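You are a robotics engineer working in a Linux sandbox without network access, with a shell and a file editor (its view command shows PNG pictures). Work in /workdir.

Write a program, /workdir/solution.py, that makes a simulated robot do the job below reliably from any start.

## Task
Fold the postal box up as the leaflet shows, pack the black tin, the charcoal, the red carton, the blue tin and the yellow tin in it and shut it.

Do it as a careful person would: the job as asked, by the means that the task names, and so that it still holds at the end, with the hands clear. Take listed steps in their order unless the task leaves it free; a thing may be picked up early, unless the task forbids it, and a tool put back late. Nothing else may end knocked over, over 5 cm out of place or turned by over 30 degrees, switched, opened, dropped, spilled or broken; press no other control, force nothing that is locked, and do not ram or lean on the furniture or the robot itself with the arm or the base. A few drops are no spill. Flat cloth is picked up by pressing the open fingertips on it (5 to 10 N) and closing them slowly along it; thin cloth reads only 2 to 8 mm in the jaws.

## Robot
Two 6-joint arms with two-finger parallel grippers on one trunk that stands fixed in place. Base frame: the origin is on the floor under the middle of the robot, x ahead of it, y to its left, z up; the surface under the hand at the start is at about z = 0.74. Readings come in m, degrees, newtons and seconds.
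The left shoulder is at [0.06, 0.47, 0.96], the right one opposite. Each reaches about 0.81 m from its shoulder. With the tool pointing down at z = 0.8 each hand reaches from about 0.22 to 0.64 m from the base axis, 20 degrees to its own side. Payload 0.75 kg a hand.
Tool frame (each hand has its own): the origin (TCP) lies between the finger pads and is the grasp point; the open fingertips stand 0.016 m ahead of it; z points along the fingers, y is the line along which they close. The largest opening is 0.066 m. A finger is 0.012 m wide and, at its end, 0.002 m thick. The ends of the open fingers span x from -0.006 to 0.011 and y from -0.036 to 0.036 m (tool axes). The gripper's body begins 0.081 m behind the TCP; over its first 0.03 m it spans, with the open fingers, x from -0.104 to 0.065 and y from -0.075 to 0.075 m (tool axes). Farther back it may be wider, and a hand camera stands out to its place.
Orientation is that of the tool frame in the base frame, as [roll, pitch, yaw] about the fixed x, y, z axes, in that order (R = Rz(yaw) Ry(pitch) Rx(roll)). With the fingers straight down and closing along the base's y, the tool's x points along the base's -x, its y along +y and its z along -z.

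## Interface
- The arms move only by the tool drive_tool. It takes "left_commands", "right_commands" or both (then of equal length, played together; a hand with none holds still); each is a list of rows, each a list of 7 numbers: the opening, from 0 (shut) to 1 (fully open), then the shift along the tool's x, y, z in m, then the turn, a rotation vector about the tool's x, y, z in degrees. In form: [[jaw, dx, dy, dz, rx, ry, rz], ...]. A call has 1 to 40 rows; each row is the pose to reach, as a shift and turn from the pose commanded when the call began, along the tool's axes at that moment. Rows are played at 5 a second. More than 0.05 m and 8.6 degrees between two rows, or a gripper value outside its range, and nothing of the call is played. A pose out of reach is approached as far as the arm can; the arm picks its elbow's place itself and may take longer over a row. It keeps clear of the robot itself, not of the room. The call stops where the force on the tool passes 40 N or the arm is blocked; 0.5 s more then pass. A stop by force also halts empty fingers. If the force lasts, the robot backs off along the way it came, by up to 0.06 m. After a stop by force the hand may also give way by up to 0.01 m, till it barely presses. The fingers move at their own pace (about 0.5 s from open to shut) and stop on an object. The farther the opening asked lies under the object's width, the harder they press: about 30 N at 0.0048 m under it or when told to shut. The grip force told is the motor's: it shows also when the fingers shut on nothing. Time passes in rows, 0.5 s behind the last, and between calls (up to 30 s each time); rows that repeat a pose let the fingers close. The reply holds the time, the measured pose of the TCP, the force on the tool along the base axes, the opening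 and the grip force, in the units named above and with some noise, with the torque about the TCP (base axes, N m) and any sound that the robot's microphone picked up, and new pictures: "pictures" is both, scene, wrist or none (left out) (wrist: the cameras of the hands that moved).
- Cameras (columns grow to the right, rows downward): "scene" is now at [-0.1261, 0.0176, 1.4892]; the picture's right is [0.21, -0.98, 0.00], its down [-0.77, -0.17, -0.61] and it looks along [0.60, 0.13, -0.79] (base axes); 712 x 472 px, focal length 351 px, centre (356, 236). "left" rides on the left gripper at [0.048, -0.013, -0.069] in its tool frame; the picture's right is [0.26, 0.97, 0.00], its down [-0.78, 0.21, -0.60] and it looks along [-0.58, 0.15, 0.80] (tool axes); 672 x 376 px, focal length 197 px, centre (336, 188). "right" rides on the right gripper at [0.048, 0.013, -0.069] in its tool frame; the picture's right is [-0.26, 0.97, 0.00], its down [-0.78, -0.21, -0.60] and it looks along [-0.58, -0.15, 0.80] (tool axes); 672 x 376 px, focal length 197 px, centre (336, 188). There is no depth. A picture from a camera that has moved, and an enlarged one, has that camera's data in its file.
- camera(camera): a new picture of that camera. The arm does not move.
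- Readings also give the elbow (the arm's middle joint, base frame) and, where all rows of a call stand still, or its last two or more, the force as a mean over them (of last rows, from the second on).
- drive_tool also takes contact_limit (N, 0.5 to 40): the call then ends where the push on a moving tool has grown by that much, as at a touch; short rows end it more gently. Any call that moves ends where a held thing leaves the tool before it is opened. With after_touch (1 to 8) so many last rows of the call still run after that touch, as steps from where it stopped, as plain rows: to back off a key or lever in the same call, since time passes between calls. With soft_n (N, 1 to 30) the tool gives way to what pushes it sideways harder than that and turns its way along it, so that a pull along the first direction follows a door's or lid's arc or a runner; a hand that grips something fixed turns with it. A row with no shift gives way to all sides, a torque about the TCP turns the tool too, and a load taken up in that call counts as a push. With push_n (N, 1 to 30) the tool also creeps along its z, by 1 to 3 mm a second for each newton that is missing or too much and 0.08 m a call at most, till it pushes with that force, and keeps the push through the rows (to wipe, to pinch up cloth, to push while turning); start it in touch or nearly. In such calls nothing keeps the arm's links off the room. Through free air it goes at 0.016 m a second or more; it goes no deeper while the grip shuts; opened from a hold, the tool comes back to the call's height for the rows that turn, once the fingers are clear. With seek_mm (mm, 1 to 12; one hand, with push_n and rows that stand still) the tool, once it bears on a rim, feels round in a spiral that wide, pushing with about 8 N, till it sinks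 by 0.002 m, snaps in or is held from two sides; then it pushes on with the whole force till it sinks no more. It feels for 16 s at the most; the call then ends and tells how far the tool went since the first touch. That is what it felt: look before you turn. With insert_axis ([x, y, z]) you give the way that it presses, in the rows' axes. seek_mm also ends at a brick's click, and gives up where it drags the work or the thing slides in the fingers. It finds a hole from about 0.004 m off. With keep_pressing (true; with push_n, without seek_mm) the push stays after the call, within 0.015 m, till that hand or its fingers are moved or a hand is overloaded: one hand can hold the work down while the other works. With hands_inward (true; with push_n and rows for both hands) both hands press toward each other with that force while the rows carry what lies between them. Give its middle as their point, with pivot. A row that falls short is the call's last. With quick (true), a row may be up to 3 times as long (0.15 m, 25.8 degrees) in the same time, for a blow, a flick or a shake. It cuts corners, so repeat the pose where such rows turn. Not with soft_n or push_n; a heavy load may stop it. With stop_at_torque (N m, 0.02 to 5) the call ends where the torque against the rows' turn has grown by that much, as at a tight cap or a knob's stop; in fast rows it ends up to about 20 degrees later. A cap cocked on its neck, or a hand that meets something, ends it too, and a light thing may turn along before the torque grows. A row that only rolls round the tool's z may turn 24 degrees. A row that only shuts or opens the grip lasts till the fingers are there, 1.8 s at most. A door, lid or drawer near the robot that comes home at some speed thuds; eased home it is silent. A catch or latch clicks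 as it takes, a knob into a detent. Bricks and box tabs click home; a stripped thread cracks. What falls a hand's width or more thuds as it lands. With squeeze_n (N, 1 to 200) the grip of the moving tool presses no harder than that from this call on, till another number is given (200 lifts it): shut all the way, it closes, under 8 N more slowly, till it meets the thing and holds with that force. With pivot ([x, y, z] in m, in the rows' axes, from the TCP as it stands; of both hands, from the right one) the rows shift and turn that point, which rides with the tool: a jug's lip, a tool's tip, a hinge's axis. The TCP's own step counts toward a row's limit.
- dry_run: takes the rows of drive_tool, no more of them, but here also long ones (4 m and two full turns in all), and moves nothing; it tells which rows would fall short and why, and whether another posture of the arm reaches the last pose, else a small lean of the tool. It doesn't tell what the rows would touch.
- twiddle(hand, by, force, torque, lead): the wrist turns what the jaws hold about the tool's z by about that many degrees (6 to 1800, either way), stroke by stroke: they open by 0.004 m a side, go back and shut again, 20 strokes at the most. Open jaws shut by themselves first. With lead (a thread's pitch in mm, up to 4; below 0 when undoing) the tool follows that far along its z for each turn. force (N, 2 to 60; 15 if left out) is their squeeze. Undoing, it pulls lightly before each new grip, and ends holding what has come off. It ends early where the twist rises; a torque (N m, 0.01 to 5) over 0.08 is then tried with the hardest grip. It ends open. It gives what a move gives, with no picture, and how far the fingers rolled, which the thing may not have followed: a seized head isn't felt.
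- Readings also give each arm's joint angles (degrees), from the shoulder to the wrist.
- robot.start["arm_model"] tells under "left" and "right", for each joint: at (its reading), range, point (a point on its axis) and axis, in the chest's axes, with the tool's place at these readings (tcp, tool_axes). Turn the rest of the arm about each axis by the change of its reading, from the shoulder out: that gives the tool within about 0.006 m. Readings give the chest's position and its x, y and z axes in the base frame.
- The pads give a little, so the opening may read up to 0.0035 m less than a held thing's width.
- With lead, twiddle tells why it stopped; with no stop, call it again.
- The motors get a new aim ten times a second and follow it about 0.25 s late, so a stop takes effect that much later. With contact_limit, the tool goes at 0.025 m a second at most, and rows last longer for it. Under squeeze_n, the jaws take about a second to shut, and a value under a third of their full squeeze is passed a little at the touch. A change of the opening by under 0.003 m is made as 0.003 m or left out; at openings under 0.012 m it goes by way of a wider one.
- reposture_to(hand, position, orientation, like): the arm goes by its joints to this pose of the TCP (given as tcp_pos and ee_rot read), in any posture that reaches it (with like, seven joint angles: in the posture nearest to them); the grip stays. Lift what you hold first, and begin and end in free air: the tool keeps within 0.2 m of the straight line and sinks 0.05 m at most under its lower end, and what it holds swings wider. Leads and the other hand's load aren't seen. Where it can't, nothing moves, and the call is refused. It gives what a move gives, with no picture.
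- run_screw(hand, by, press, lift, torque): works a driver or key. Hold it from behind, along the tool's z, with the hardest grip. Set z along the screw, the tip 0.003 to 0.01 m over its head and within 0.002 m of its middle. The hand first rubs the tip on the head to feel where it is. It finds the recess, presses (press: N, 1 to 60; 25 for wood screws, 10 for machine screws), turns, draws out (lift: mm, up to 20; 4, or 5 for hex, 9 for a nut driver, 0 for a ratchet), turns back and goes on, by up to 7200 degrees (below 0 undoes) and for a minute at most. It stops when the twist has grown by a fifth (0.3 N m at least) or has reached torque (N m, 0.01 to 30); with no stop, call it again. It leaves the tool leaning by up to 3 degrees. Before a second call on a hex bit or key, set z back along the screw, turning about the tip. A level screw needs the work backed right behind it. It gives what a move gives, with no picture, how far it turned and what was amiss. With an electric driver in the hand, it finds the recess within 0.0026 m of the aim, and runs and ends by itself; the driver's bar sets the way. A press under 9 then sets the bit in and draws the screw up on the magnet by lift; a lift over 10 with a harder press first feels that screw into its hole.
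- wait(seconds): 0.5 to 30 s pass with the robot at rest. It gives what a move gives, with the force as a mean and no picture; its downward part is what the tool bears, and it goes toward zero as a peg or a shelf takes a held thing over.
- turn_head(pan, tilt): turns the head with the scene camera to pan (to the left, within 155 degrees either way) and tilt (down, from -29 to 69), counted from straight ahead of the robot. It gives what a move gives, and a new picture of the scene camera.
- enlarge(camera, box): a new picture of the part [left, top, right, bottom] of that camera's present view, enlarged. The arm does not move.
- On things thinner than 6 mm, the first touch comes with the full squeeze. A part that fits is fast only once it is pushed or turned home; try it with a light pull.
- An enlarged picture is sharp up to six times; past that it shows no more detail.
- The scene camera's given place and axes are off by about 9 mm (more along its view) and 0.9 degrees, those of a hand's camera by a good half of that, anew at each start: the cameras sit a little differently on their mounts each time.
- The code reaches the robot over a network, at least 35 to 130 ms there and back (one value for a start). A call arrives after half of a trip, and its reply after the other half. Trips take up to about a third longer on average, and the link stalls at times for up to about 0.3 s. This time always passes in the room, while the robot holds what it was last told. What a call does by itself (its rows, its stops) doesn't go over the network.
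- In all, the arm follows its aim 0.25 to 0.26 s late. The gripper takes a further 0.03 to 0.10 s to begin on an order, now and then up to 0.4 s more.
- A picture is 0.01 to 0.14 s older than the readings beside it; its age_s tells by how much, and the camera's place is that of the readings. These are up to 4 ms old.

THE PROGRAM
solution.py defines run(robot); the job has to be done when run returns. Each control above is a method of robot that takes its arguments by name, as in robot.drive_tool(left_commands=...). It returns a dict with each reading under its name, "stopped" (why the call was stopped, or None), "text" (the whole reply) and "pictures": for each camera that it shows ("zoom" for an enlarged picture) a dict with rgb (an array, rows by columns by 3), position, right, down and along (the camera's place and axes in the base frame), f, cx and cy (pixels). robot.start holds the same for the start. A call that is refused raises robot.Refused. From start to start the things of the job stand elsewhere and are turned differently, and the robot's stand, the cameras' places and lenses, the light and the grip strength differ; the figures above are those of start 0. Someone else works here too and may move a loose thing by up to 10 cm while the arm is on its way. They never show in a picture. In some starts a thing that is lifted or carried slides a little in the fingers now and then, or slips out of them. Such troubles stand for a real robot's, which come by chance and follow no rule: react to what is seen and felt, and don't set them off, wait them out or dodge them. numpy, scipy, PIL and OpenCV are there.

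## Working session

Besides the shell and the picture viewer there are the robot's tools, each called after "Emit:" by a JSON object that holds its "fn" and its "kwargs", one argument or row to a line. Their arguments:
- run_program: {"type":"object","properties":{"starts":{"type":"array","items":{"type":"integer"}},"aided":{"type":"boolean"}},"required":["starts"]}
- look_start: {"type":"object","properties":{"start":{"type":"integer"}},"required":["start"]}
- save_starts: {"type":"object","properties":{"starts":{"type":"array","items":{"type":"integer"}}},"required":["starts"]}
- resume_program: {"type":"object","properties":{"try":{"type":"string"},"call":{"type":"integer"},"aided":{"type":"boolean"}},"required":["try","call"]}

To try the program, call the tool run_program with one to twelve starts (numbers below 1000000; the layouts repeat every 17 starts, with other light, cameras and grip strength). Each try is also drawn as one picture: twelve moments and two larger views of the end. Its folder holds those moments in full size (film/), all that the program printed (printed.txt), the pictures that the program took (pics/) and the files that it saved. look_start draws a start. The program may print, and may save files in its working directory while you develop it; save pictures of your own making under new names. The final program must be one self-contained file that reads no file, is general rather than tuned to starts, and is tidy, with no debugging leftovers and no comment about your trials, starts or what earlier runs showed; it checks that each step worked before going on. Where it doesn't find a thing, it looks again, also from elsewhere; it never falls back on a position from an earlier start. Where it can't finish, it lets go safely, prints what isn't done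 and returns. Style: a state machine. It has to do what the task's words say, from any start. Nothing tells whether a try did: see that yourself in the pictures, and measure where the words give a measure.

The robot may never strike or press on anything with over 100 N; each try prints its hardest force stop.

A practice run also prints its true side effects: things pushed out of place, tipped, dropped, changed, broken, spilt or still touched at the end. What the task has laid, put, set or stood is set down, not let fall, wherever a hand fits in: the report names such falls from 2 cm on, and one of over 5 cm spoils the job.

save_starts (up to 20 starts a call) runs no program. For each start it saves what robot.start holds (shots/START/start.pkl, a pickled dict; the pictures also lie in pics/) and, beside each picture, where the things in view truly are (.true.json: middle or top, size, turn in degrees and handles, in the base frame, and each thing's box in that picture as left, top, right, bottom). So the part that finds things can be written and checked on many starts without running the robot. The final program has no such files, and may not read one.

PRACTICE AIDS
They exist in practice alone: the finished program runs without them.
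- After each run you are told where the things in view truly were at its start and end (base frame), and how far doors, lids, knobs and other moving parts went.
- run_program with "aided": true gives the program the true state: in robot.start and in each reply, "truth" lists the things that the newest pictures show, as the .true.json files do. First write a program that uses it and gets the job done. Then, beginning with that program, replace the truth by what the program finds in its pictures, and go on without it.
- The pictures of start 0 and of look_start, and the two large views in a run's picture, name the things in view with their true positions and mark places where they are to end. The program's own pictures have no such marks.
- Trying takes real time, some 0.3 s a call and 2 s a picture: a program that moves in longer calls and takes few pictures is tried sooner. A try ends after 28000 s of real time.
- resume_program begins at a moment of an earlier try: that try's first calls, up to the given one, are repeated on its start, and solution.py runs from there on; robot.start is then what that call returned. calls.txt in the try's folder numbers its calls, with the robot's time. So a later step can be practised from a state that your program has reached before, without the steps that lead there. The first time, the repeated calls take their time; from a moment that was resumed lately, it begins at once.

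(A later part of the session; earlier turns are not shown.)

```bash
cd /workdir; cat src/a_geom.py src/b_arm.py
```

```text
import copy
import itertools
import math
import re
from collections import Counter, namedtuple
from contextlib import suppress
from functools import partial

import cv2
import numpy as np
from scipy.spatial.distance import cdist
from scipy.spatial.transform import Rotation

# ---------------------------------------------------------------- geometry

X, Y, Z = np.eye(3)


def sin(a):
    return np.sin(np.radians(a))


def cos(a):
    return np.cos(np.radians(a))


def unit(v):
    v = np.asarray(v, float)
    return v / np.linalg.norm(v)


def turn(axis, angle):
    """Rotation matrix about a unit axis; all angles are in degrees."""
    x, y, z = axis
    k = np.array([[0, -z, y], [z, 0, -x], [-y, x, 0]], float)
    a = math.radians(angle)
    return np.eye(3) + math.sin(a) * k + (1 - math.cos(a)) * k @ k


def from_rotvec(v):
    return Rotation.from_rotvec(np.asarray(v, float), degrees=True).as_matrix()


def to_rotvec(R):
    return Rotation.from_matrix(R).as_rotvec(degrees=True)


def wrap(a):
    return (a + 180) % 360 - 180


def steps(a, b, size):
    """Values from a (left out) to b that lie at most size apart."""
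    return np.linspace(a, b, max(1, math.ceil(abs(b - a) / size)) + 1)[1:]


# -------------------------------------------------------------- kinematics

SHOULDER = {'left': np.array([0.06, 0.47, 0.96]), 'right': np.array([0.06, -0.47, 0.96])}
MIRROR = {'left': -1, 'right': 1}
UPPER_ARM, FOREARM, HAND = np.array([0.0595, 0, 0.3]), 0.3, 0.1998
JOINT_RANGE = np.array([[-172, 172], [-100, 68.5], [35, 174], [-172, 172], [-102, 123], [-170, 170]], float)
STRAIGHT_WRIST = 12
JOINT_STIFFNESS = np.array([150, 260, 220, 30, 128, 15.0])
OPEN = 0.066
TIP = np.array([0.0025, 0, 0.0155])
HAND_CORNERS = np.array([(x, y, z) for x, w in ((-0.104, 0.025), (0.0, 0.075), (0.065, 0.015))
                         for y in (-w, w) for z in (-0.081, -0.111)])
HAND_BODY = np.vstack([HAND_CORNERS, [(0.055, y, -0.06) for y in (-0.02, 0.02)],
                       [(x, y, z) for x in (-0.04, 0.04) for y in (-0.04, 0.04) for z in (-0.16, -0.22)]])
FINGERS = np.array([(x * f, side * (0.035 + 0.035 * f), 0.016 - 0.09 * f)
                    for f in (0, 0.33, 0.67, 1) for x in (-0.03, 0.03) for side in (-1, 0, 1)])
HAND_POINTS = np.vstack([HAND_BODY, FINGERS])
PARKING = {'left': (0.28, 0.45, 0.95), 'right': (0.28, -0.58, 0.95)}
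PLATE_EDGE, PLATE_TOP, TABLE = 0.186, 0.853, 0.74
APART = 0.04
NOBODY = np.full((1, 3), 9.0)


def forward(hand, q):
    m = MIRROR[hand]
    R = turn(Z, m * q[0]) @ turn(Y, q[1])
    elbow = SHOULDER[hand] + R @ UPPER_ARM
    R = R @ turn(Y, q[2])
    wrist = elbow + R[:, 2] * FOREARM
    R = R @ turn(Z, m * q[3]) @ turn(Y, q[4]) @ turn(Z, m * q[5])
    return wrist + R[:, 2] * HAND, R


def inverse(hand, p, R, near=None):
    m = MIRROR[hand]
    w = p - R[:, 2] * HAND - SHOULDER[hand]
    upper = np.linalg.norm(UPPER_ARM)
    bend = math.degrees(math.atan2(UPPER_ARM[0], UPPER_ARM[2]))
    el = math.acos(np.clip((w @ w - upper ** 2 - FOREARM ** 2) / (2 * upper * FOREARM), -1, 1))
    lean = math.atan2(math.hypot(w[0], w[1]), w[2]) - math.atan2(FOREARM * math.sin(el), upper + FOREARM * math.cos(el))
    q1, q2, q3 = math.degrees(math.atan2(w[1], w[0])), math.degrees(lean) - bend, math.degrees(el) + bend
    M = (turn(Z, q1) @ turn(Y, q2 + q3)).T @ R
    q4, q5, q6 = np.degrees([math.atan2(M[1, 2], M[0, 2]), math.acos(np.clip(M[2, 2], -1, 1)),
                             math.atan2(M[2, 1], -M[2, 0])])
    q = np.array([m * q1, q2, q3, m * q4, q5, m * q6])
    if near is None:
        return q
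    flipped = np.array([*q[:3], wrap(q[3] + 180), -q5, wrap(q[5] + 180)])
    return min(q, flipped, key=lambda c: np.abs(c - near).sum())


def least_bend(q0, q1):
    """How near the wrist comes to being straight while the tool swings from one posture to the other."""
    a, b = (q[4] * np.exp(1j * math.radians(q[3])) for q in (q0, q1))
    return np.abs(np.linspace(a, b, 9)).min()


def jacobian(hand, q):
    p, R = forward(hand, q)
    J = np.zeros((6, 6))
    for k in range(6):
        p1, R1 = forward(hand, q + 0.01 * np.eye(6)[k])
        J[:3, k] = (p1 - p) / math.radians(0.01)
        D = R1 @ R.T
        J[3:, k] = np.array([D[2, 1], D[0, 2], D[1, 0]]) / math.radians(0.01)
    return J


def joint_lag(hand, q):
    """Sag of the joints and half the width of their friction band, in degrees."""
    p, R = forward(hand, q)
    r = np.hypot(*(p - 0.7 * HAND * R[:, 2] - SHOULDER[hand])[:2])
    return (np.array([-0.02, 0.03 + 2.85 * r, 0.3, 0, 0, 0]),
            np.array([0.13, 0.78 + 0.95 * r, 0.35, 0.25, 0.33, 0.2]))


# -------------------------------------------------------------------- arms

class Setback(Exception):
    """A step went wrong; the hands have to get clear and the step be tried again."""


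# A waypoint: tool position and axes, opening to ask for, the wrench the tool is to exert,
# and whether it is meant to go in among the things on the table.
Way = namedtuple('Way', 'p R opening wrench picking', defaults=[False])
NO_WRENCH = np.zeros(6)
FLIPS = np.eye(3), turn(Z, 180)


def tool_axes(across, lean=0.0, pitch=0.0):
    """Fingers down and closing along `across`; the tips lean that way and pitch to its left."""
    y = unit(across)
    R = np.column_stack([np.cross(y, -Z), y, -Z])
    return turn(np.cross(y, Z), lean) @ turn(y, pitch) @ R


def tip_way(point, R, opening, finger=0, force=None, ask=None):
    """Waypoint with the tip of one finger (-1 or 1 along the tool's y; 0: between them) at a point."""
    offset = R @ (TIP + Y * finger * opening / 2)
    wrench = NO_WRENCH if force is None else np.r_[force, np.cross(offset, force)]
    return Way(np.asarray(point, float) - offset, R, opening if ask is None else ask, wrench)


def outward(hand, p):
    return unit((p - SHOULDER[hand]) * (1, 1, 0))


def camera_axes(picture):
    return np.column_stack([picture['right'], picture['down'], picture['along']])


def shifted(way, d):
    return way._replace(p=way.p + d)


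class Arm:
    """One arm. Its soft joints trail their aim, so each aim is led by the expected lag.

    Waypoints are true poses; `errors` holds how the arm and its camera differ from their readings.
    They are given for a tool whose y axis may point either way along the closing line;
    `flip` tells which of the two the wrist really takes.
    """

    # Joint offsets (6), shift (3) and tilt (2) of the shoulder, stretch of the links, turn (3) and shift (3) of the camera.
    ERROR_SPREAD = np.array([0.6, 1, 1, 2, 3, 2, *[0.008] * 3, 0.4, 0.4, 0.012, *[0.4] * 3, *[0.006] * 3])

    def __init__(self, rig, hand):
        self.rig, self.hand = rig, hand
        self.errors = np.zeros(len(self.ERROR_SPREAD))
        self.flip = np.eye(3)
        self.aim = self.read()
        self.load = np.zeros(6)
        self.way = Way(*self.aim, self.opening, NO_WRENCH)

    def reading(self, name):
        return self.rig.readings[self.hand + '_' + name]

    def read(self):
        return (np.array(self.reading('tcp_pos')),
                Rotation.from_euler('xyz', self.reading('ee_rot'), degrees=True).as_matrix())

    @property
    def other(self):
        return self.rig.left if self is self.rig.right else self.rig.right

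    @property
    def opening(self):
        return self.reading('width')

    @property
    def joints(self):
        return inverse(self.hand, *self.read(), np.delete(self.reading('joint angles'), 2))

    def pose_at(self, q, errors=None):
        """Where the tool truly is when the joints read q."""
        e = self.errors if errors is None else errors
        p, R = forward(self.hand, q + e[:6])
        shoulder, tilt = SHOULDER[self.hand], turn(X, e[9]) @ turn(Y, e[10])
        wrist = shoulder + e[6:9] + tilt @ (p - R[:, 2] * HAND - shoulder) * (1 + e[11])
        return wrist + tilt @ R[:, 2] * HAND, tilt @ R

    def joints_for(self, way, near=None, flip=None):
        """What the joints read when the tool is truly at the waypoint."""
        e, R = self.errors, way.R @ (self.flip if flip is None else flip)
        shoulder, tilt = SHOULDER[self.hand], turn(X, e[9]) @ turn(Y, e[10])
        wrist = way.p + way.R @ TIP - R @ (TIP + Z * HAND)
        wrist, R = shoulder + tilt.T @ (wrist - shoulder - e[6:9]) / (1 + e[11]), tilt.T @ R
        return inverse(self.hand, wrist + R[:, 2] * HAND, R, near) - e[:6]

    @property
    def here(self):
        """The measured pose as a waypoint."""
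        p, R = self.pose_at(self.joints)
        return Way(p + R @ TIP - R @ self.flip @ TIP, R @ self.flip, self.way.opening, NO_WRENCH)

    def tip(self, finger=0):
        p, R = self.here[:2]
        return p + R @ (TIP + Y * finger * self.opening / 2)

    def camera_pose(self, q, picture, errors=None):
        """The true place and axes of the hand's camera for a picture that was taken at q."""
        e = self.errors if errors is None else errors
        (p0, R0), (p, R) = forward(self.hand, q), self.pose_at(q, e)
        return (p + R @ (R0.T @ (picture['position'] - p0) + e[15:18]),
                R @ turn(X, e[12]) @ turn(Y, e[13]) @ turn(Z, e[14]) @ R0.T @ camera_axes(picture))

    def load_of(self, q, way):
        """How far the joints have to be aimed beyond q for the tool to exert the waypoint's wrench."""
        if not way.wrench.any():
            return np.zeros(6)
        return np.degrees(jacobian(self.hand, q).T @ way.wrench / JOINT_STIFFNESS)

    def strain(self, ways, flip, beside=None):
        """How near the waypoints come to the arm's limits, a straight wrist, the robot, the table and the other arm.

        Over 0 is too near. `beside` holds the other arm's body if that will not stay where it is now.
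        """
        worst, q = -1e3, None
        beside = self.other.body(self.other.joints) if beside is None else beside
        for way in ways:
            last, q = q, self.joints_for(way, None, flip)
            last = q if last is None else last
            worst = max(worst, (JOINT_RANGE[:, 0] - q).max(), (q - JOINT_RANGE[:, 1]).max(),
                        np.abs(q - last)[[3, 5]].max() - 190, STRAIGHT_WRIST - least_bend(last, q))
            if worst > 0:
                break
            aim = q + self.load_of(q, way)
            p, R = forward(self.hand, q)
            x, _, z = (p + HAND_POINTS @ R.T).T
            crowding = max(np.minimum(PLATE_EDGE - x, PLATE_TOP - z).max(), -self.rig.leeway(way, flip),
                           APART - cdist(self.body(q), beside).min())
            worst = max(worst, (JOINT_RANGE[:, 0] - aim).max(), (aim - JOINT_RANGE[:, 1]).max(), crowding * 1000)
            if worst > 0:
                break
        return worst

    def best_flip(self, ways, camera=None, beside=None):
        """The way round of the wrist for these waypoints; camera is the side for the hand's camera."""
        def cost(flip):
            side = 0 if camera is None else -25 * np.sign((ways[0].R @ flip)[:, 0] @ camera)
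            roll = max(abs(self.joints_for(w, None, flip)[5]) for w in ways)
            return 1000 * (self.strain(ways, flip, beside) > 0) + 4 * side + roll
        return min(FLIPS, key=cost)

    def can(self, ways, beside=None):
        return any(self.strain(ways, flip, beside) <= 0 for flip in FLIPS)

    def first_that_fits(self, ways_for, options, beside=None):
        """The first of the options whose waypoints lie within the arm's reach."""
        for option in options:
            if self.can(ways_for(option), beside):
                return option
        raise Setback(f'out of the {self.hand} arm\'s reach')

    def body_along(self, ways, flip):
        return np.vstack([self.body(self.joints_for(way, None, flip)) for way in ways])

    def body(self, q):
        """Points on the hand and the forearm."""
        p, R = self.pose_at(q)
        m = MIRROR[self.hand]
        elbow = SHOULDER[self.hand] + turn(Z, m * q[0]) @ turn(Y, q[1]) @ UPPER_ARM
        return np.vstack([p + HAND_POINTS @ R.T, np.linspace(p - HAND * R[:, 2], elbow, 8)])

    def clearance(self, q0, q1):
        """The least room that the hand has on the joints' straight way between two postures."""
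        swept = np.vstack([self.body(q) for q in np.linspace(q0, q1, 14)])
        return min(self.rig.room(swept).min(), cdist(swept, self.other.body(self.other.joints)).min() - APART)

    def route(self, q0, q1):
        """Postures that lead from one to another, by way of higher ones where that gives more room."""
        def raised(q, h):
            p, R = self.pose_at(q)
            return self.joints_for(Way(p + h * (Z - 0.3 * outward(self.hand, p)), R, 0, NO_WRENCH), q, np.eye(3))

        def room(route):
            within = all(((JOINT_RANGE[:, 0] < q) & (q < JOINT_RANGE[:, 1])).all() for q in route[:-1])
            return min(0.02, *(self.clearance(a, b) for a, b in zip([q0] + route, route))) if within else -1

        routes = [[q1]] + [r for h in (0.06, 0.12, 0.18) for r in
                           ([raised(q0, h), q1], [raised(q1, h), q1], [raised(q0, h), raised(q1, h), q1])]
        enough = min(0.02, self.clearance(q0, q0), self.clearance(q1, q1)) - 0.002
        return next((r for r in routes if room(r) >= enough), None) or max(routes, key=room)

    def reposture(self, q, halvings=3):
        p, R = forward(self.hand, q)
        try:
            self.rig.call('reposture_to', hand=self.hand, position=p.tolist(), like=np.insert(q, 2, 0).tolist(),
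                          orientation=Rotation.from_matrix(R).as_euler('xyz', degrees=True).tolist())
            self.aim = p, R
        except Setback:
            if not halvings:
                raise
            self.reposture((self.joints + q) / 2, halvings - 1)
            self.reposture(q, halvings - 1)

    def jump(self, way, then=(), camera=None, flip=None):
        """Go by the joints to a waypoint in free air, in a posture that suits the waypoints after it."""
        flip = self.best_flip([way, *then], camera) if flip is None else flip
        if self.strain([way, *then], flip) > 0:
            raise Setback(f'out of the {self.hand} arm\'s reach')
        for q in self.route(self.joints, self.joints_for(way, None, flip)):
            self.reposture(q)
        self.flip, self.load = flip, np.zeros(6)
        self.rig.trail = [paths for paths in self.rig.trail if self not in paths]
        self.way = way._replace(opening=self.way.opening, wrench=NO_WRENCH)

    def park(self):
        """Go to where the arm hides nothing from the head's camera."""
        way = tip_way(PARKING[self.hand], tool_axes(Y), OPEN)
        if np.linalg.norm(self.way.p - way.p) > 0.01:
            self.jump(way)

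    def settle(self):
        """After a stop, take the pose that the arm has got to as its aim."""
        self.way, self.load = self.here, np.zeros(6)
        q = self.joints
        with suppress(Setback):
            self.reposture(q - joint_lag(self.hand, q)[0], 0)

    def let_go(self):
        for move in (lambda: self.grip(min(OPEN, self.opening + 0.02), squeeze_n=200),
                     lambda: self.shift(0.04 * Z - 0.04 * self.way.R[:, 2])):
            with suppress(Setback):
                self.settle()
                move()

    def path(self, ways, step=0.03, twist=6.5):
        """The waypoints with more put between them, one for each row."""
        out, a = [], self.way
        for b in ways:
            v = to_rotvec(a.R.T @ b.R)
            n = max(1, math.ceil(max(np.linalg.norm(b.p - a.p) / step, np.linalg.norm(v) / twist)))
            for k in range(1, n + 1):
                t = k / n
                out.append(Way(a.p + t * (b.p - a.p), a.R @ from_rotvec(t * v),
                               a.opening + t * (b.opening - a.opening), a.wrench + t * (b.wrench - a.wrench)))
            a = b
        return out

    def lead(self, path):
        """The aims that make the arm follow a path."""
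        q = self.joints
        aim = inverse(self.hand, *self.aim, q) - self.load
        aims = []
        for way in path:
            goal = self.joints_for(way, q)
            sag, play = joint_lag(self.hand, goal)
            moving = np.clip(np.abs(goal - q) / 0.12, 0, 1)
            resting = np.clip(aim, goal - sag - play, goal - sag + play)
            aim = moving * (goal - sag + play * np.sign(goal - q)) + (1 - moving) * resting
            q = np.where(moving >= 1, goal, q)
            self.load = self.load_of(goal, way)
            aims.append((*forward(self.hand, aim + self.load), way.opening))
        self.way = path[-1]
        return aims

    def move(self, *ways, step=0.03, twist=6.5, **options):
        return self.rig.follow({self: self.path(ways, step, twist)}, **options)

    def shift(self, d, **options):
        return self.move(shifted(self.way, d), **options)

    def grip(self, opening, rows=3, **options):
        return self.move(*[self.way._replace(opening=opening)] * rows, **options)

    def land(self, finger=0, depth=0.03):
        """Lower the hand till a fingertip bears on something; returns where that tip is."""
        for _ in range(math.ceil(depth / 0.005)):
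            before = self.tip(finger)[2]
            self.shift(-0.005 * Z, step=0.0025)
            if self.here.p[2] - self.way.p[2] > 0.003 and before - self.tip(finger)[2] < 0.0025:
                self.way = self.here
                return self.tip(finger)
        raise Setback('felt nothing under the finger')

    def press(self, force, finger=0):
        """Bear on the work with the fingertip where it stands."""
        way = tip_way(self.tip(finger), self.here.R, self.opening, finger, force, self.way.opening)
        self.move(way._replace(wrench=way.wrench / 2), way)


class Rig:
    """The robot with its two arms and its latest readings."""

    def __init__(self, robot):
        self.robot, self.readings = robot, robot.start
        self.left, self.right = Arm(self, 'left'), Arm(self, 'right')
        self.box, self.table, self.goods = None, None, {}
        self.trail, self.clicks = [], 0

    def call(self, name, **arguments):
        try:
            reply = getattr(self.robot, name)(**arguments)
        except self.robot.Refused as refusal:
            raise Setback(f'{name} was refused: {refusal}')
        if 'left_tcp_pos' in reply:
            self.readings = reply
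        self.clicks += sum(line.count('click') for line in reply['text'].splitlines() if 'heard' in line)
        self.note(name, reply)  # dev
        return reply

    def room(self, points):
        """How far each point is from the box, the things on the table and what stands behind them."""
        gap = points[:, 2] - TABLE - 0.03
        if self.table is not None:
            gap = np.minimum(gap, self.table.gap(points))
        return gap if self.box is None else np.minimum(gap, self.box.distance(points))

    def level_under(self, good):
        """What a good at this place stands on: another good, the box's floor, the board or the table."""
        for other in self.goods.values():
            if other.name != good.name and self.box.holds(other) and other.distance(good(0, 0, 0.005)[None])[0] < 0.008:
                return other['z'] + other.height
        if self.box.holds(good):
            return TABLE + CARD
        return TABLE if self.table is not None and self.table.apart[Table.cells(good.centre)] > 0 else BOARD

    def gap(self, points, picking=False):
        """The least room between these points and the things on the table, the box left out."""
        low = points[points[:, 2] < TABLE + 0.06]
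        goods = [good for good in self.goods.values() if len(low) and not picking and not self.box.holds(good)]
        return min([self.table.gap(points, picking).min()] + [good.distance(low).min() - 0.005 for good in goods])

    def leeway(self, way, flip):
        """The least room between a hand and the table with its things. Low fingertips need the table under them."""
        fingers = FINGERS - np.sign(FINGERS) * Y * (OPEN - way.opening) / 2
        points = way.p + np.vstack([HAND_BODY, fingers]) @ (way.R @ flip).T
        least = points[:len(HAND_CORNERS), 2].min() - TABLE - 0.004
        if self.table is None:
            return least
        tips = way.p + np.array([TIP + Y * side * way.opening / 2 for side in (-1, 1)]) @ way.R.T
        return min(least, self.gap(points, way.picking),
                   np.maximum(tips[:, 0] - self.table.edge - 0.008, tips[:, 2] - TABLE - 0.0035).min())

    def rows_for(self, paths):
        """The arms' aims for their paths, equal in number and no farther apart than rows may be."""
        n = max(len(path) for path in paths.values())
        aims = {arm: [arm.aim] + arm.lead(path + path[-1:] * (n - len(path))) for arm, path in paths.items()}
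        rows = {arm: [] for arm in paths}
        for k in range(n):
            moves = {arm: (a[k + 1][0] - a[k][0], to_rotvec(a[k][1].T @ a[k + 1][1])) for arm, a in aims.items()}
            parts = max(1, *(math.ceil(max(np.linalg.norm(d) / 0.049, np.linalg.norm(v) / 8.4))
                             for d, v in moves.values()))
            for arm, (d, v) in moves.items():
                p, R = aims[arm][k][:2]
                rows[arm] += [(p + d * i / parts, R @ from_rotvec(v * i / parts), aims[arm][k + 1][2])
                              for i in range(1, parts + 1)]
        return rows

    def follow(self, paths, carrying=False, **options):
        """Play the arms' paths together. Card that comes and goes between the fingers does not end them."""
        self.trail.append({arm: [arm.way, *path] for arm, path in paths.items()})
        rows, reply = self.rows_for(paths), None
        while any(rows.values()):
            commands = {}
            for arm, ahead in rows.items():
                p0, R0 = arm.aim
                commands[arm.hand + '_commands'] = [
                    [float(np.clip(w / OPEN, 0, 1)), *(R0.T @ (p - p0)).tolist(), *to_rotvec(R0.T @ R).tolist()]
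                    for p, R, w in ahead[:40]]
            reply = self.call('drive_tool', **commands, **options)
            stop, played = reply['stopped'] or '', 40
            if stop and (carrying or 'left the tool' not in stop) or 'out of reach' in reply['text']:
                raise Setback(stop or 'a hand fell short of its path')
            if stop:
                played = int(re.search(r'row (\d+)', stop)[1])
            for arm, ahead in rows.items():
                arm.aim = ahead[:played][-1][:2]
                if stop:
                    arm.reposture(inverse(arm.hand, *arm.aim, arm.joints), 0)
            rows = {arm: ahead[played:] for arm, ahead in rows.items()}
        return reply

    def back_out(self):
        """Take the hands back the way they came, which also sets down and lets go of what they hold."""
        trail, arms = self.trail, (self.left, self.right)
        for arm in arms:
            arm.settle()
        for paths in trail[-1:]:
            for arm, path in paths.items():
                del path[1 + min(range(len(path)), key=lambda k: np.linalg.norm(path[k].p - arm.way.p)):]
        try:
            for paths in trail[::-1]:
                self.follow({arm: [way._replace(wrench=NO_WRENCH) for way in path[::-1]] for arm, path in paths.items()},
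                            squeeze_n=200)
        except Setback:
            for arm in arms:
                arm.let_go()
        self.trail = []
```

```bash
cd /workdir; cat src/c_model.py src/f_sides.py
```

```text
# ------------------------------------------------------- the box as a model
# The blank's frame: origin under the middle of its floor, x toward the near side, y toward the lid.

CARD = 0.003
HALF_X, HALF_Y, WALL = 0.0965, 0.0815, 0.0467
EAR_Y, LID_X, LID_Y, FLAP_Y, TOP_Y, INNER_Y = 0.078, 0.092, 0.1294, 0.281, -0.1296, -0.1362
TABS = 0.032, 0.073
NEAR, FAR, FRONT, BACK = 1, -1, -1, 1


class Panel:
    """A convex piece of the blank. Its outline begins and ends on the crease that it hangs on."""

    def __init__(self, parent, outline):
        self.parent = parent
        self.outline = np.column_stack([outline, np.zeros(len(outline))])
        middle = self.outline.mean(axis=0)
        self.sides = list(zip(self.outline, np.roll(self.outline, -1, axis=0)))
        normals = [unit(np.cross(b - a, Z)) for a, b in self.sides]
        self.normals = np.array([n * np.sign(n @ (a - middle)) for n, a in zip(normals, self.outline)])
        self.pivot, self.axis = self.outline[0], np.cross(Z, self.normals[-1])

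    def beyond(self, points):
        """How far each point lies outside the outline; below 0 inside."""
        return (points @ self.normals.T - (self.outline * self.normals).sum(axis=1)).max(axis=1)


def make_panels():
    def both(*half):
        return [*half, *[(-x, y) for x, y in reversed(half)]]

    panels = {
        'floor': Panel(None, both((HALF_X, -HALF_Y), (HALF_X, HALF_Y))),
        'front': Panel('floor', both((0.0962, -HALF_Y), (0.0962, TOP_Y))),
        'top': Panel('front', both((0.0925, TOP_Y), (0.0925, INNER_Y))),
        'inner': Panel('top', both((0.0923, INNER_Y), (0.0898, -0.1803))),
        'back': Panel('floor', both((0.0955, HALF_Y), (0.0955, LID_Y))),
        'lid': Panel('back', both((LID_X, LID_Y), (LID_X, FLAP_Y))),
        'flap': Panel('lid', both((0.0868, FLAP_Y), (0.0753, 0.3208))),
    }
    for s in (NEAR, FAR):
        def half(*points):
            return [(s * x, y) for x, y in points]
        rim = HALF_X + WALL
        panels['side', s] = Panel('floor', half((HALF_X, -EAR_Y), (rim, -EAR_Y), (rim, EAR_Y), (HALF_X, EAR_Y)))
        for t, end in ((FRONT, 0.1366), (BACK, 0.1326)):
            panels['ear', s, t] = Panel(('side', s), half(
                (0.0988, t * EAR_Y), (0.0988, t * end), (0.1312, t * end), (0.1413, t * (end - 0.0196)),
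                (0.1413, t * EAR_Y)))
        panels['wing', s] = Panel('lid', half(
            (LID_X, 0.135), (0.0995, 0.1365), (0.1065, 0.1415), (0.1149, 0.150), (0.123, 0.1625), (0.1312, 0.1785),
            (0.1312, 0.2592), (LID_X, 0.2744)))
    return panels


PANELS = make_panels()


def make_rims(spacing=0.005):
    """Points along each panel's outline: place, outward normal, and the crease it lies on, if any."""
    rims = {}
    for name, panel in PANELS.items():
        rim = []
        for k, ((a, b), normal) in enumerate(zip(panel.sides, panel.normals)):
            crease = name if k == len(panel.sides) - 1 and panel.parent else None
            for other, child in PANELS.items():
                if child.parent == name and child.normals[-1] @ normal < -0.999:
                    crease = other
            n = max(1, round(np.linalg.norm(b - a) / spacing))
            rim += [(a + (b - a) * (i + 0.5) / n, normal, crease) for i in range(n)]
        rims[name] = [r for r in rim if not (name == 'inner' and TABS[0] < abs(r[0][0]) < TABS[1] and r[2] is None)]
    for s in (NEAR, FAR):
        for x in s * np.arange(TABS[0] + 0.006, TABS[1] - 0.005, spacing):
            rims['floor'] += [(np.array([x, -0.0766, 0]), Y, None), (np.array([x, -0.0722, 0]), -Y, None)]
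    return {name: (np.array([r[0] for r in rim]), np.array([r[1] for r in rim]), [r[2] for r in rim])
            for name, rim in rims.items()}


RIMS = make_rims()


class Thing:
    """Something on the table, described by named values: its place, its turn and, for the box, its creases."""

    def __init__(self, values):
        self.values = v = {'z': TABLE, 'roll': 0.0, **values}
        self.centre = np.array([v['x'], v['y'], v['z']])
        self.R = turn(Z, v['yaw']) @ turn(X, v['roll'])
        self.x, self.y = self.R[:, 0], self.R[:, 1]

    def __getitem__(self, name):
        return self.values[name]

    def __call__(self, x, y, z=0.0):
        return self.centre + self.R @ (x, y, z)

    def but(self, values):
        return type(self)({**self.values, **values})

    def local(self, points):
        return (points - self.centre) @ self.R

    def frame(self, name):
        return self.R, self.centre

    def place(self, name, points):
        R, p = self.frame(name)
        return points @ R.T + p


class Box(Thing):
    """Where the blank lies and how far each of its creases is folded."""

    def __init__(self, values):
        super().__init__({**dict.fromkeys(PANELS, 0.0), **values})
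        self.frames = {}

    def frame(self, name):
        """Turn and shift that take a panel's middle plane from the flat blank to the room."""
        if name not in self.frames:
            panel = PANELS[name]
            if panel.parent is None:
                self.frames[name] = self.R, self(0, 0, CARD / 2)
            else:
                R, p = self.frame(panel.parent)
                fold = turn(panel.axis, self[name])
                self.frames[name] = R @ fold, p + R @ (panel.pivot - fold @ panel.pivot)
        return self.frames[name]

    def on(self, name, x, y, z=0.0):
        """Where a point of the flat blank is now."""
        R, p = self.frame(name)
        return p + R @ (x, y, z)

    def holds(self, good):
        x, y, _ = self.local(good.centre)
        return abs(x) < HALF_X and abs(y) < HALF_Y

    def pieces(self):
        return [self.place(name, panel.outline) for name, panel in PANELS.items()]

    def distance(self, points, names=PANELS):
        """Roughly how far each point is from the nearest of these panels."""
        gaps = []
        for name in names:
            panel, (R, p) = PANELS[name], self.frame(name)
            local = (points - p) @ R
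            gaps.append(np.hypot(np.maximum(panel.beyond(local), 0), local[:, 2]))
        return np.min(gaps, axis=0) - CARD / 2

    def hides(self, points, eye, skip):
        """Which of the points lie behind a panel as seen from the eye."""
        hidden = np.zeros(len(points), bool)
        for name, panel in PANELS.items():
            if name != skip:
                R, p = self.frame(name)
                local, e = (points - p) @ R, (eye - p) @ R
                through = (local[:, 2] * e[2] < 0) & (np.abs(local[:, 2]) > 0.001)
                if through.any():
                    q = local[through]
                    hidden[through] |= panel.beyond(q + (e - q) * (q[:, 2] / (q[:, 2] - e[2]))[:, None]) < 0.002
        return hidden

    def edges(self, eye):
        """The points on the panels' outlines that are in view, on the face turned to the eye."""
        found = {}
        for name, (points, normals, creases) in RIMS.items():
            R, p = self.frame(name)
            points = points + Z * CARD / 2 * np.sign((eye - p) @ R[:, 2])
            keep = np.array([c is None or abs(self[c]) > 40 for c in creases])
            keep &= ~self.hides(self.place(name, points), eye, name)
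            if keep.any():
                found[name] = points[keep], normals[keep]
        return found


# Size across, along and up; place in the box; and the test that its colour passes.
Kind = namedtuple('Kind', 'size slot colour')
GOODS = {
    'black tin': Kind((0.046, 0.072, 0.020), (0.001, 0.030), lambda r, g, b: (r < 66) & (g < 1.08 * r) & (r < 1.55 * g)),
    'charcoal': Kind((0.030, 0.085, 0.020), (-0.055, 0.025), lambda r, g, b: (g > 1.12 * r) & (g > 1.1 * b)),
    'red carton': Kind((0.026, 0.078, 0.018), (0.055, 0.028), lambda r, g, b: (r > 1.75 * g) & (r > 40)),
    'blue tin': Kind((0.04, 0.04, 0.021), (-0.008, -0.039), lambda r, g, b: (b > 1.2 * r) & (b > 1.2 * g)),
    'yellow tin': Kind((0.04, 0.04, 0.021), (0.047, -0.039),
                       lambda r, g, b: (1.93 * g > b + r + 12) & (r > g) & (g > 1.42 * b)),
}
BOARD = 0.748


class Good(Thing):
    """One of the things to be packed; its y axis runs along it."""

    def __init__(self, values):
        super().__init__(values)
        self.name = values['name']
        self.kind = GOODS[self.name]
        self.width, self.length, self.height = self.kind.size
        self.round = self.width == self.length

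    def rim(self):
        """Points round its foot, and the outward normals there."""
        if self.round:
            normals = np.array([turn(Z, a) @ X for a in range(0, 360, 10)])
            return normals * self.width / 2, normals
        half = np.array([self.width, self.length, 0]) / 2
        rim = [((n + t * np.cross(Z, n)) * half, n) for n in (X, Y, -X, -Y) for t in np.linspace(-0.85, 0.85, 10)]
        return np.array(rim).transpose(1, 0, 2)

    def pieces(self):
        foot = self.rim()[0] if self.round else np.array([(x * self.width / 2, y * self.length / 2, 0)
                                                          for x in (-1, 1) for y in (-1, 1)])
        return [self.place(self.name, np.vstack([foot, foot + self.height * Z]))]

    def edges(self, eye):
        """The outline against what lies round it. A round tin's wall mirrors the ground, so its lid has to do."""
        points, normals = self.rim()
        facing = normals @ unit(self.local(eye) * (1, 1, 0))
        if self.round:
            return {self.name: (points[facing < 0.3] + self.height * Z, normals[facing < 0.3])}
        return {self.name: (points + np.outer(facing < 0, self.height * Z), normals)}

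    def distance(self, points):
        x, y, z = self.local(points).T
        beside = (np.hypot(x, y) - self.width / 2 if self.round else
                  np.maximum(np.abs(x) - self.width / 2, np.abs(y) - self.length / 2))
        return np.maximum(beside, z - self.height)


# ---------------------------------------------------------------- the sides
# A flat side offers no hold. One finger pins it beside its back ear while the other bows that ear up;
# the raised ear is a handle to bend the side up a little; then the side can be pinched and folded over.

EAR_LENGTH = 0.0546
PIN_FORCE = 22
EAR_LIFT_PITCHES = 0, -8, -14, -20, -26
WRENCH_PITCHES = 0, 10, 20, 30
PINCH_POSES = [(lean, pitch) for lean in (25, 20) for pitch in (0, 10, 20, 30, 40)]


def ear_lift_way(box, s, pitch, lean, opening=OPEN, force=0, ask=None, pin=None):
    """The front finger on the side next to its back ear, the other one beyond that ear's end."""
    pin = box(s * 0.123, EAR_Y + EAR_LENGTH - 0.0615, CARD) if pin is None else pin
    return tip_way(pin, tool_axes(-box.y, lean, pitch), opening, 1, -force * Z, ask)


def ear_lift_ways(box, s, pitch):
    return [shifted(ear_lift_way(box, s, pitch, -5), 0.04 * Z), ear_lift_way(box, s, pitch, 5, force=PIN_FORCE),
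            shifted(ear_lift_way(box, s, pitch, -49, 0.056, PIN_FORCE), -0.01 * box.y)]


def plan_lift(s, rig, box):
    return s, rig.right.first_that_fits(lambda a: ear_lift_ways(box, s, a), EAR_LIFT_PITCHES)


def lift_ear(rig, s, pitch):
    arm, box = rig.right, rig.box
    top, *rest = ear_lift_ways(box, s, pitch)
    arm.jump(top, rest, camera=box.x)
    arm.move(top, shifted(ear_lift_way(box, s, pitch, -4), 0.008 * Z), step=0.015)
    pin = arm.land(1)
    show(arm, 'landed %s' % ((pin - box(s * 0.123, EAR_Y + EAR_LENGTH - 0.0615, CARD)) @ box.R * 1000).round(1))
    level = math.degrees(math.asin((CARD - 0.0004) / OPEN))

    def way(lean, opening=OPEN, force=PIN_FORCE, ask=None):
        return ear_lift_way(box, s, pitch, lean, opening, force, ask, pin)

    arm.move(way(-3, force=8), way(-1, force=14), way(1, force=20), way(level), way(level))
    show(arm, 'level %s' % ((arm.tip(-1) - pin) @ box.R * 1000).round(1))
    arm.move(*[way(level, w, ask=0.03) for w in (0.064, 0.063, 0.062, 0.062, 0.062, 0.062)], squeeze_n=9)
    show(arm, 'closed')
    gap = arm.opening + 0.0015 - EAR_LENGTH
    if not 0.003 < gap < 0.012:
        raise Setback('the finger missed the end of the ear')

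    def raised(angle, opening=None, force=PIN_FORCE, ask=0.03):
        along, up = gap + EAR_LENGTH * cos(angle), EAR_LENGTH * sin(angle)
        return way(level - 1 - math.degrees(math.atan2(up, along)), opening or math.hypot(along, up), force, ask)

    arm.move(*[raised(a) for a in steps(0, 24, 3)])
    arm.move(*[raised(a) for a in steps(24, 58, 4)], *[raised(58)] * 22)
    show(arm, 'up')
    arm.move(raised(58, force=10), *[shifted(raised(58, w, 0, OPEN), 0.004 * Z) for w in (0.062, OPEN, OPEN)])
    arm.move(*[shifted(raised(a, OPEN, 0, OPEN), h * Z) for a, h in
               ((45, 0.004), (30, 0.005), (20, 0.008), (12, 0.014), (6, 0.025), (0, 0.06))], squeeze_n=200)


def wrench_way(box, s, pitch, angle, ask=0.01):
    """The raised back ear held by its two edges, and turned with the side about the side's crease."""
    ear, inward = box['ear', s, BACK], -s * box.x
    height = max(0.0075, CARD / 2 + 0.033 * sin(ear) - 0.010)
    grip = np.array([s * 0.1198, EAR_Y + 0.033 * cos(ear) - 0.008 * np.tan(np.radians(pitch)), height])
    hinge = box(s * HALF_X, grip[1], CARD / 2)
    fold = turn(np.cross(Z, inward), angle)
    return tip_way(hinge + fold @ (box(*grip) - hinge), tool_axes(inward, -angle, s * pitch), 0.043, ask=ask)


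def wrench_ways(box, s, pitch):
    return [shifted(wrench_way(box, s, pitch, box['side', s], OPEN), 0.06 * Z),
            wrench_way(box, s, pitch, box['side', s]), wrench_way(box, s, pitch, 58)]


def take_ear(arm, box, s, pitch, then):
    top, low, _ = wrench_ways(box, s, pitch)
    arm.jump(top, [low, *then])
    arm.move(top, low._replace(opening=OPEN), step=0.02)
    arm.grip(low.opening, 6)
    show(arm, 'ear gripped')
    if not 0.036 < arm.opening < 0.046:
        raise Setback('the fingers missed the ear')


def leave_ear(arm):
    arm.grip(0.054)
    arm.shift(-0.07 * arm.way.R[:, 2])


def plan_wrench(s, rig, box):
    return s, rig.right.first_that_fits(lambda a: wrench_ways(box, s, a), WRENCH_PITCHES)


def wrench_side(rig, s, pitch):
    arm, box = rig.right, rig.box
    ways = [wrench_way(box, s, pitch, a) for a in steps(box['side', s], 60, 4)]
    take_ear(arm, box, s, pitch, ways[-2:-1])
    arm.move(*ways, *ways[-1:] * 30)
    show(arm, 'wrenched')
    arm.move(*[wrench_way(box, s, pitch, a) for a in steps(60, 33, 6)])
    leave_ear(arm)


def wall_way(box, s, angle, pitch, y=0.03, height=0.016, opening=0.0, force=0):
    """The side between the fingers while it stands at this angle."""
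    inward = -s * box.x
    fold = turn(np.cross(Z, inward), angle - 90)
    return tip_way(box(s * HALF_X, y, CARD / 2) + fold @ Z * height, fold @ tool_axes(inward, 0, s * pitch), opening,
                   force=-force * Z)


def pinch_ways(box, s, lean, pitch):
    """The outer finger goes in under the leaning side; then the jaws close while they rise with its rim."""
    inward, start = -s * box.x, box['side', s]
    R = tool_axes(inward, lean, s * pitch)
    down = unit(R[:, 2] - box.y * (R[:, 2] @ box.y))

    def rim(angle):
        return box(s * (HALF_X + WALL * cos(angle) + CARD / 2 * sin(angle)), 0.03, CARD / 2 + WALL * sin(angle))

    def way(angle, depth, slack):
        gap = reach * np.tan(np.radians(max(0, 90 - lean - angle))) + CARD
        return tip_way(rim(angle) + down * depth - inward * slack / 2, R, gap + slack, -1, ask=gap + slack - CARD * (slack < 0.003))

    reach = min(0.031, (rim(start)[2] - TABLE - 0.004) / cos(lean))
    return ([way(start, d, slack) for d, slack in ((-0.03, 0.022), (0, 0.018), (reach, 0.014), (reach, 0.014),
                                                   (reach, 0.014), (reach, 0.008), (reach, 0.004))]
            + [way(a, reach, 0) for a in (start, *steps(start, 90 - lean, 2.5))])


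def overfold_way(box, s, angle, pitch, height=0.016):
    """A raised back ear stands on the back wall like a foot till the side leans far enough to flatten it."""
    foot = EAR_LENGTH * sin(max(0, box['ear', s, BACK])) * np.interp(angle, (90, 126, 144), (0, 0.6, 0))
    return shifted(wall_way(box, s, angle, pitch, height=height, force=np.interp(angle, (126, 144), (0, 4))), foot * Z)


def fold_side_ways(box, s, far, lean, pitch):
    return pinch_ways(box, s, min(lean, 90 - box['side', s]), pitch) + [overfold_way(box, s, a, pitch) for a in (90, far)]


def plan_side(s, rig, box):
    """A side that lies low can only be pinched near its rim, which is enough to raise it for a second, deep pinch."""
    far = 145 if box['side', s] > 42 else 98
    return s, far, *rig.right.first_that_fits(lambda a: fold_side_ways(box, s, far, *a), PINCH_POSES)


def fold_side(rig, s, far, lean, pitch):
    arm, box = rig.right, rig.box
    ways = fold_side_ways(box, s, far, lean, pitch)
    arm.jump(ways[0], ways[1:], camera=box.y)
    arm.move(*ways[:7], step=0.015)
    show(arm, 'deep')
    arm.move(*ways[7:-2])
    arm.grip(0, 4)
    show(arm, 'pinched')
    if arm.opening < 0.0008:
        raise Setback('the fingers missed the side')
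    start = max(90 - lean, box['side', s])
    height = max(0.016, (arm.tip()[2] - TABLE - CARD / 2) / sin(start))
    arm.move(*[overfold_way(box, s, a, pitch, height) for a in steps(start, far, 2.5)])
    rig.call('wait', seconds=7)
    show(arm, 'held')
    arm.move(*[wall_way(box, s, a, pitch, height=height) for a in steps(far, max(0.6 * far, start), 6)])
    arm.grip(0.024)
    arm.shift(0.03 * Z - 0.04 * arm.way.R[:, 2])


def hold_way(box, s, y, pitch, opening=0.0, rise=0.0, force=0):
    """A standing side between the fingers."""
    way = wall_way(box, s, box['side', s], pitch, y, 0.018, opening, force)
    return shifted(way, -rise * way.R[:, 2])


def take_side(arm, box, s, y, pitch, then=(), beside=None):
    top, low = (hold_way(box, s, y, pitch, 0.03, rise) for rise in (0.065, 0))
    arm.jump(top, [low, *then], flip=arm.best_flip([top, low, *then], beside=beside))
    arm.move(top, low, low, low, step=0.02)
    arm.grip(0, 4)
    if arm.opening < 0.0008:
        raise Setback('the fingers missed the side')


def leave_side(arm):
    arm.move(arm.way._replace(wrench=NO_WRENCH))
    arm.grip(0.024)
    arm.shift(-0.07 * arm.way.R[:, 2])
```

```bash
cd /workdir; cat src/g_ears.py src/h_front.py; cat dev/u2.py dev/u1.py
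```

```text
# ----------------------------------------------------------------- the ears
# The left hand holds the blank down while the right one pinches an ear and twists it in.

def anchor_ways(box, x, heading, lean):
    """The shut fingers on the flat inner wall; they lean along the box, turned toward its far side by the heading."""
    spot = box(x, -0.164, CARD)
    R = tool_axes(turn(Z, heading) @ box.y, lean)
    return [tip_way(spot + 0.07 * Z, R, 0), tip_way(spot + 0.009 * Z, R, 0), tip_way(spot, R, 0, force=-12 * Z)]


def anchor(arm, ways, flip):
    top, low, down = ways
    arm.jump(top, [low, down], flip=flip)
    arm.move(top, top, low, step=0.02)
    arm.land()
    arm.press(down.wrench[:3])


def lift_anchor(arm):
    arm.move(arm.way._replace(wrench=NO_WRENCH))
    arm.shift(0.08 * Z)


def ear_way(box, s, t, angle, pitch, side=85, opening=0.0, rise=0.0):
    """An ear between the fingers while it is turned in by this angle.

    The side is kept leaning out a little, or else a front ear's corner would catch in the floor's slot.
    """
    upright = turn(np.cross(Z, -s * box.x), side - 90)
    twist = turn(upright @ Z, s * t * angle) @ upright
    R = twist @ tool_axes(-s * box.x, 0, -s * t * pitch)
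    spot = box(s * HALF_X, t * EAR_Y, CARD / 2) + twist @ (t * 0.031 * box.y + 0.027 * Z)
    return tip_way(spot - rise * R[:, 2], R, opening)


def ear_ways(box, s, t, pitch):
    start = box['ear', s, t]
    return ([ear_way(box, s, t, start, pitch, min(85, box['side', s]), 0.03, rise) for rise in (0.05, 0)]
            + [ear_way(box, s, t, a, pitch) for a in steps(start, EAR_TWIST, 36)])


EAR_PITCHES = 0, 7, 14
EAR_TWIST = 142


def plan_ear(s, t, rig, box):
    """The left hand's waypoints and flip, and the right hand's pitch."""
    pitches = [pitch for pitch in EAR_PITCHES if rig.right.can(ear_ways(box, s, t, pitch))]
    if not pitches:
        raise Setback('an ear is out of reach')
    places = (-s * 0.072,) if t == FRONT else (0.03, -0.03)
    for x, heading, lean, flip in itertools.product(places, (-15, 0, 25), (35, 28, 42), FLIPS):
        ways = anchor_ways(box, x, heading, lean)
        if rig.left.strain(ways, flip) <= 0:
            beside = rig.left.body_along(ways[2:], flip)
            for pitch in pitches:
                if rig.right.can(ear_ways(box, s, t, pitch), beside):
                    return s, t, ways, flip, pitch
    raise Setback('no room for both hands at an ear')


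def fold_ear(rig, s, t, ways, flip, pitch):
    arm, box = rig.right, rig.box
    anchor(rig.left, ways, flip)
    top, low, *rest = ear_ways(box, s, t, pitch)
    arm.jump(top, [low, *rest])
    arm.move(top, low, low, low, step=0.02)
    arm.grip(0, 4)
    if arm.opening < 0.0008:
        raise Setback('the fingers missed the ear')
    arm.move(*[ear_way(box, s, t, a, pitch) for a in steps(box['ear', s, t], EAR_TWIST, 6)])
    rig.call('wait', seconds=6)
    show(arm, 'twisted')
    arm.move(*[ear_way(box, s, t, a, pitch) for a in steps(EAR_TWIST, 86, 6)])
    arm.grip(0.02)
    arm.shift(0.06 * Z)
    lift_anchor(rig.left)


# ----------------------------------------------------------- the front wall
# The right hand lifts the box by a side so that a finger of the left hand gets under the front strip and sweeps it
# up and over. Then the left hand pushes the strip down inside the box, straddles the wall and squeezes the tabs home.

# The angles of the strip's three creases, and the force that it takes to hold them.
SWEEP = [(16, 3, 3, 2), (35, 6, 5, 3), (50, 8, 6, 4), (65, 10, 7, 5), (80, 11, 8, 6), (90, 15, 9, 8), (90, 30, 10, 8),
         (90, 48, 11, 9), (90, 66, 12, 10), (90, 84, 13, 11)]
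SPRING_BACK = [(88, 72, 10, 8), (78, 64, 6, 5), (66, 56, 3, 2), (52, 48, 0, 0), (40, 40, 0, 0)]
TUCK = [(66, 56, 3, 2), (78, 66, 6, 5), (88, 80, 10, 8), (90, 90, 13, 11), (90, 92, 24, 12), (90, 90, 38, 9),
        (90, 86, 54, 6), (90, 80, 70, 4), (90, 74, 88, 2), (90, 70, 104, 0)]
DOUBLE_WALL, ROLL_UP, ROLL_DOWN = 0.0096, 6.5, -8
HOLDS = [(NEAR, 0.025, 20), (NEAR, 0.042, 20), (NEAR, 0.034, 30), (NEAR, 0.026, 38)]


def on_strip(box, x, along, front, top, inner, force):
    """A spot on the outside of the inner wall, and the push there."""
    strip = box.but({'front': front, 'top': top, 'inner': inner})
    return strip.on('inner', x, INNER_Y - along, -CARD / 2), force * strip.frame('inner')[0][:, 2]


def keep_off_plate(*boxes):
    """The robot's plate overhangs the table; card that is raised under it gets caught."""
    for box in boxes:
        x, _, z = np.vstack(box.pieces()).T
        if ((x < PLATE_EDGE - 0.004) & (z > TABLE + 0.05)).any():
            raise Setback('the card is too near the robot')


def hoisted(box, share=1.0):
    return box.but({'z': TABLE + 0.06 * share, 'roll': -6.5 * share})


def sweep_ways(box, x, heading):
    """The lower fingertip goes in under the strip, along SWEEP, and back out."""
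    R, ways = tool_axes(turn(Z, heading) @ box.y, 47), []
    for stage in SWEEP + SPRING_BACK:
        spot, push = on_strip(box, x, 0.025, *stage)
        ways.append(tip_way(spot, R, OPEN, -1, push))
    first = ways[0]._replace(wrench=NO_WRENCH)
    return [shifted(first, -0.065 * box.y + 0.04 * Z), shifted(first, -0.045 * box.y + 0.004 * Z), first, *ways,
            shifted(ways[-1], 0.05 * Z - 0.03 * box.y)]


def tuck_ways(box, x, pitch):
    """The front fingertip pushes the strip over and down; the other finger closes in on the wall from outside."""
    start, _ = on_strip(box, x, 0.033, box['front'], box['top'], box['inner'], 0)
    ways = [tip_way(start - 0.022 * box.y + h * Z, tool_axes(box.y, 10, pitch), OPEN, 1) for h in (0.05, 0)]
    for stage in TUCK:
        spot, push = on_strip(box, x, 0.033, *stage)
        lean = np.interp(stage[2], (38, 88), (10, -2))
        gap = (spot - box(0, -HALF_Y - CARD / 2)) @ box.y / cos(lean)
        opening = min(OPEN, gap + np.interp(stage[2], (10, 13, 24, 38), (0.03, 0.02, 0.006, 0)))
        pinching = np.interp(stage[2], (22, 60), (0, 1))
        ways.append(tip_way(spot, tool_axes(box.y, lean, pitch), opening, 1, push - pinching * (push @ box.y) * box.y,
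                            opening - 0.003 * pinching))
    return ways + [rolled(ways[-1], box, ROLL_DOWN, 8)]


def rolled(way, box, angle, force=0, ask=0.0):
    """The fingers rolled about the wall that they hold; over 0 this lifts the inner one."""
    return tip_way(way.p + way.R @ TIP, turn(box.x, angle) @ way.R, 0, force=-force * Z, ask=ask)


def plan_pair(rig, box, ways_for, options, holds, places):
    """The left hand's waypoints and flip, and how the right one holds the box at each of these places meanwhile."""
    left, right = rig.left, rig.right

    def holding(hold):
        return [hold_way(box, *hold, force=12), hold_way(box, *hold, rise=0.065), *[hold_way(b, *hold) for b in places]]

    holds = [hold for hold in holds if right.can(holding(hold), NOBODY)]
    for option in options if holds else ():
        ways = ways_for(box, *option)
        for flip in FLIPS:
            if left.strain(ways[::2], flip, NOBODY) <= 0:
                beside = left.body_along(ways[::2], flip)
                for hold in holds:
                    if right.can(holding(hold), beside):
                        return ways, flip, hold, beside
    raise Setback('the front wall is out of reach')


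def plan_sweep(rig, box):
    keep_off_plate(hoisted(box))
    return plan_pair(rig, box, sweep_ways, itertools.product((0.065, 0.045), (22, 10, 34)), HOLDS, [hoisted(box)])


def plan_tuck(rig, box):
    return plan_pair(rig, box, tuck_ways, itertools.product((0.015, -0.015, 0.035), (10, 20, 30, 38)),
                     [*HOLDS, (FAR, 0.03, 15)], [])


def sweep_front(rig, ways, flip, hold, beside):
    left, right, box = rig.left, rig.right, rig.box
    entry, sweep, back = ways[:3], ways[3:3 + len(SWEEP)], ways[3 + len(SWEEP):]
    left.jump(entry[0], flip=flip)
    take_side(right, box, *hold, beside=beside)
    right.move(*[hold_way(hoisted(box, k), *hold) for k in steps(0, 1, 0.2)])
    left.move(*entry, entry[-1], step=0.015)
    show(left, 'under')
    right.move(*[hold_way(hoisted(box, k), *hold, force=12 * (1 - k)) for k in steps(1, 0, 0.125)])
    left.move(*sweep, step=0.006)
    rig.call('wait', seconds=5)
    show(left, 'over')
    left.move(*back, step=0.012)
    show(left, 'back')
    leave_side(right)


def squeeze_wall(arm, box):
    """Close on the double wall. Rolling one way lifts the tabs over the floor, rolling back sinks them till they click."""
    R, clicks, roll = arm.way.R, arm.rig.clicks, 0
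    for _ in range(8):
        arm.grip(0, 4)
        way = tip_way(arm.tip(), R, 0)
        if arm.opening > DOUBLE_WALL + 0.0012:
            arm.move(*[rolled(way, box, a) for a in (*steps(roll, ROLL_UP, 1.5), *[ROLL_UP] * 12)])
            roll = ROLL_UP
            show(arm, 'rolled up')
        if arm.opening < DOUBLE_WALL - 0.003:
            break
        closed = arm.opening <= DOUBLE_WALL + 0.0012
        if closed:
            arm.move(*[rolled(way, box, a, 8) for a in (*steps(roll, ROLL_DOWN, 1.5), *[ROLL_DOWN] * 6)])
            show(arm, 'rolled down')
            arm.move(arm.way._replace(wrench=NO_WRENCH))
            if arm.rig.clicks > clicks:
                return
        roll = ROLL_UP if closed else 0
        arm.grip(arm.opening + 0.005)
        arm.move(rolled(way, box, roll, ask=arm.way.opening), twist=3)
    raise Setback('the tabs did not go into their slots')


def tuck_front(rig, ways, flip, hold, beside):
    left, right, box = rig.left, rig.right, rig.box
    take_side(right, box, *hold, beside=beside)
    right.move(hold_way(box, *hold, force=6), hold_way(box, *hold, force=12))
    left.jump(ways[0], flip=flip)
    left.move(*ways[:2], step=0.015)
    left.move(*ways[2:6], step=0.005)
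    show(left, 'over')
    left.move(*ways[6:9], step=0.003)
    show(left, 'half')
    left.move(*ways[9:-1], step=0.003)
    show(left, 'down')
    squeeze_wall(left, box)
    left.grip(0.022)
    left.shift(0.08 * Z)
    leave_side(right)


def seat_ways(box, heading):
    """The flat back of the lower finger on top of the wall."""
    R = tool_axes(turn(Z, heading) @ box.y, 52)
    return [tip_way(box(0.015, -0.062, 0.0504 + rise), R, OPEN, -1, force * unit(0.25 * box.y - Z))
            for rise, force in ((0.04, 0), (0.004, 0), (0, 9), (0, 18), (0, 27))]


def plan_seat(rig, box):
    return seat_ways(box, rig.left.first_that_fits(lambda a: seat_ways(box, a), (10, 20, 0))),


def seat_front(rig, ways):
    arm = rig.left
    arm.jump(ways[0], ways)
    arm.move(*ways, *ways[-1:] * 12, step=0.015)
    show(arm, 'seated')
    arm.move(*ways[::-1], step=0.015)
@guarded
def run(robot):
    job=begin(robot); rig=job.rig; box=rig.box; arm=rig.right
    step=job.next_fold(); log(step.name); s,far,lean,pitch=step.plan(rig,box); log(s,far,lean,pitch)
    ways = fold_side_ways(box, s, far, lean, pitch)
    arm.jump(ways[0], ways[1:], camera=box.y)
    arm.move(*ways[:7], step=0.015)
    arm.move(*ways[7:-2])
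    arm.grip(0, 4)
    start = max(90 - lean, box['side', s])
    height = max(0.016, (arm.tip()[2] - TABLE - CARD / 2) / sin(start)); log(height)
    arm.move(*[overfold_way(box, s, a, pitch, height) for a in steps(start, 143, 2.5)])
    for a in (145,148,151,154,157):
        arm.move(*[overfold_way(box, s, a, pitch, height)]*2); show(arm,a); truth(rig)
    rig.call('wait', seconds=5)
    arm.move(*[wall_way(box, s, a, pitch, height=height) for a in steps(157, 92, 6)])
    arm.grip(0.024)
    arm.shift(0.03 * Z - 0.04 * arm.way.R[:, 2]); truth(rig)
def tipinfo(arm,box,f=1):
    return f"tip{f} {(box.local(arm.tip(f))*1000).round(1)}"
@guarded
def run(robot):
    job=begin(robot); rig=job.rig; box=rig.box; left,right=rig.left,rig.right
    ways,flip,hold,beside=plan_tuck(rig,box); log(hold,box['front'],box['top'],box['inner'])
    truth(rig,'start','front','top','inner')
    take_side(right, box, *hold, beside=beside)
    right.move(hold_way(box, *hold, force=6), hold_way(box, *hold, force=12))
    left.jump(ways[0], flip=flip)
    left.move(*ways[:2], step=0.015)
    for k in range(2,len(ways)-1):
        left.move(ways[k], step=0.005 if k<6 else 0.003)
        show(left,f'{TUCK[k-2]} {tipinfo(left,box)}'); truth(rig,'','front','top','inner')
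```

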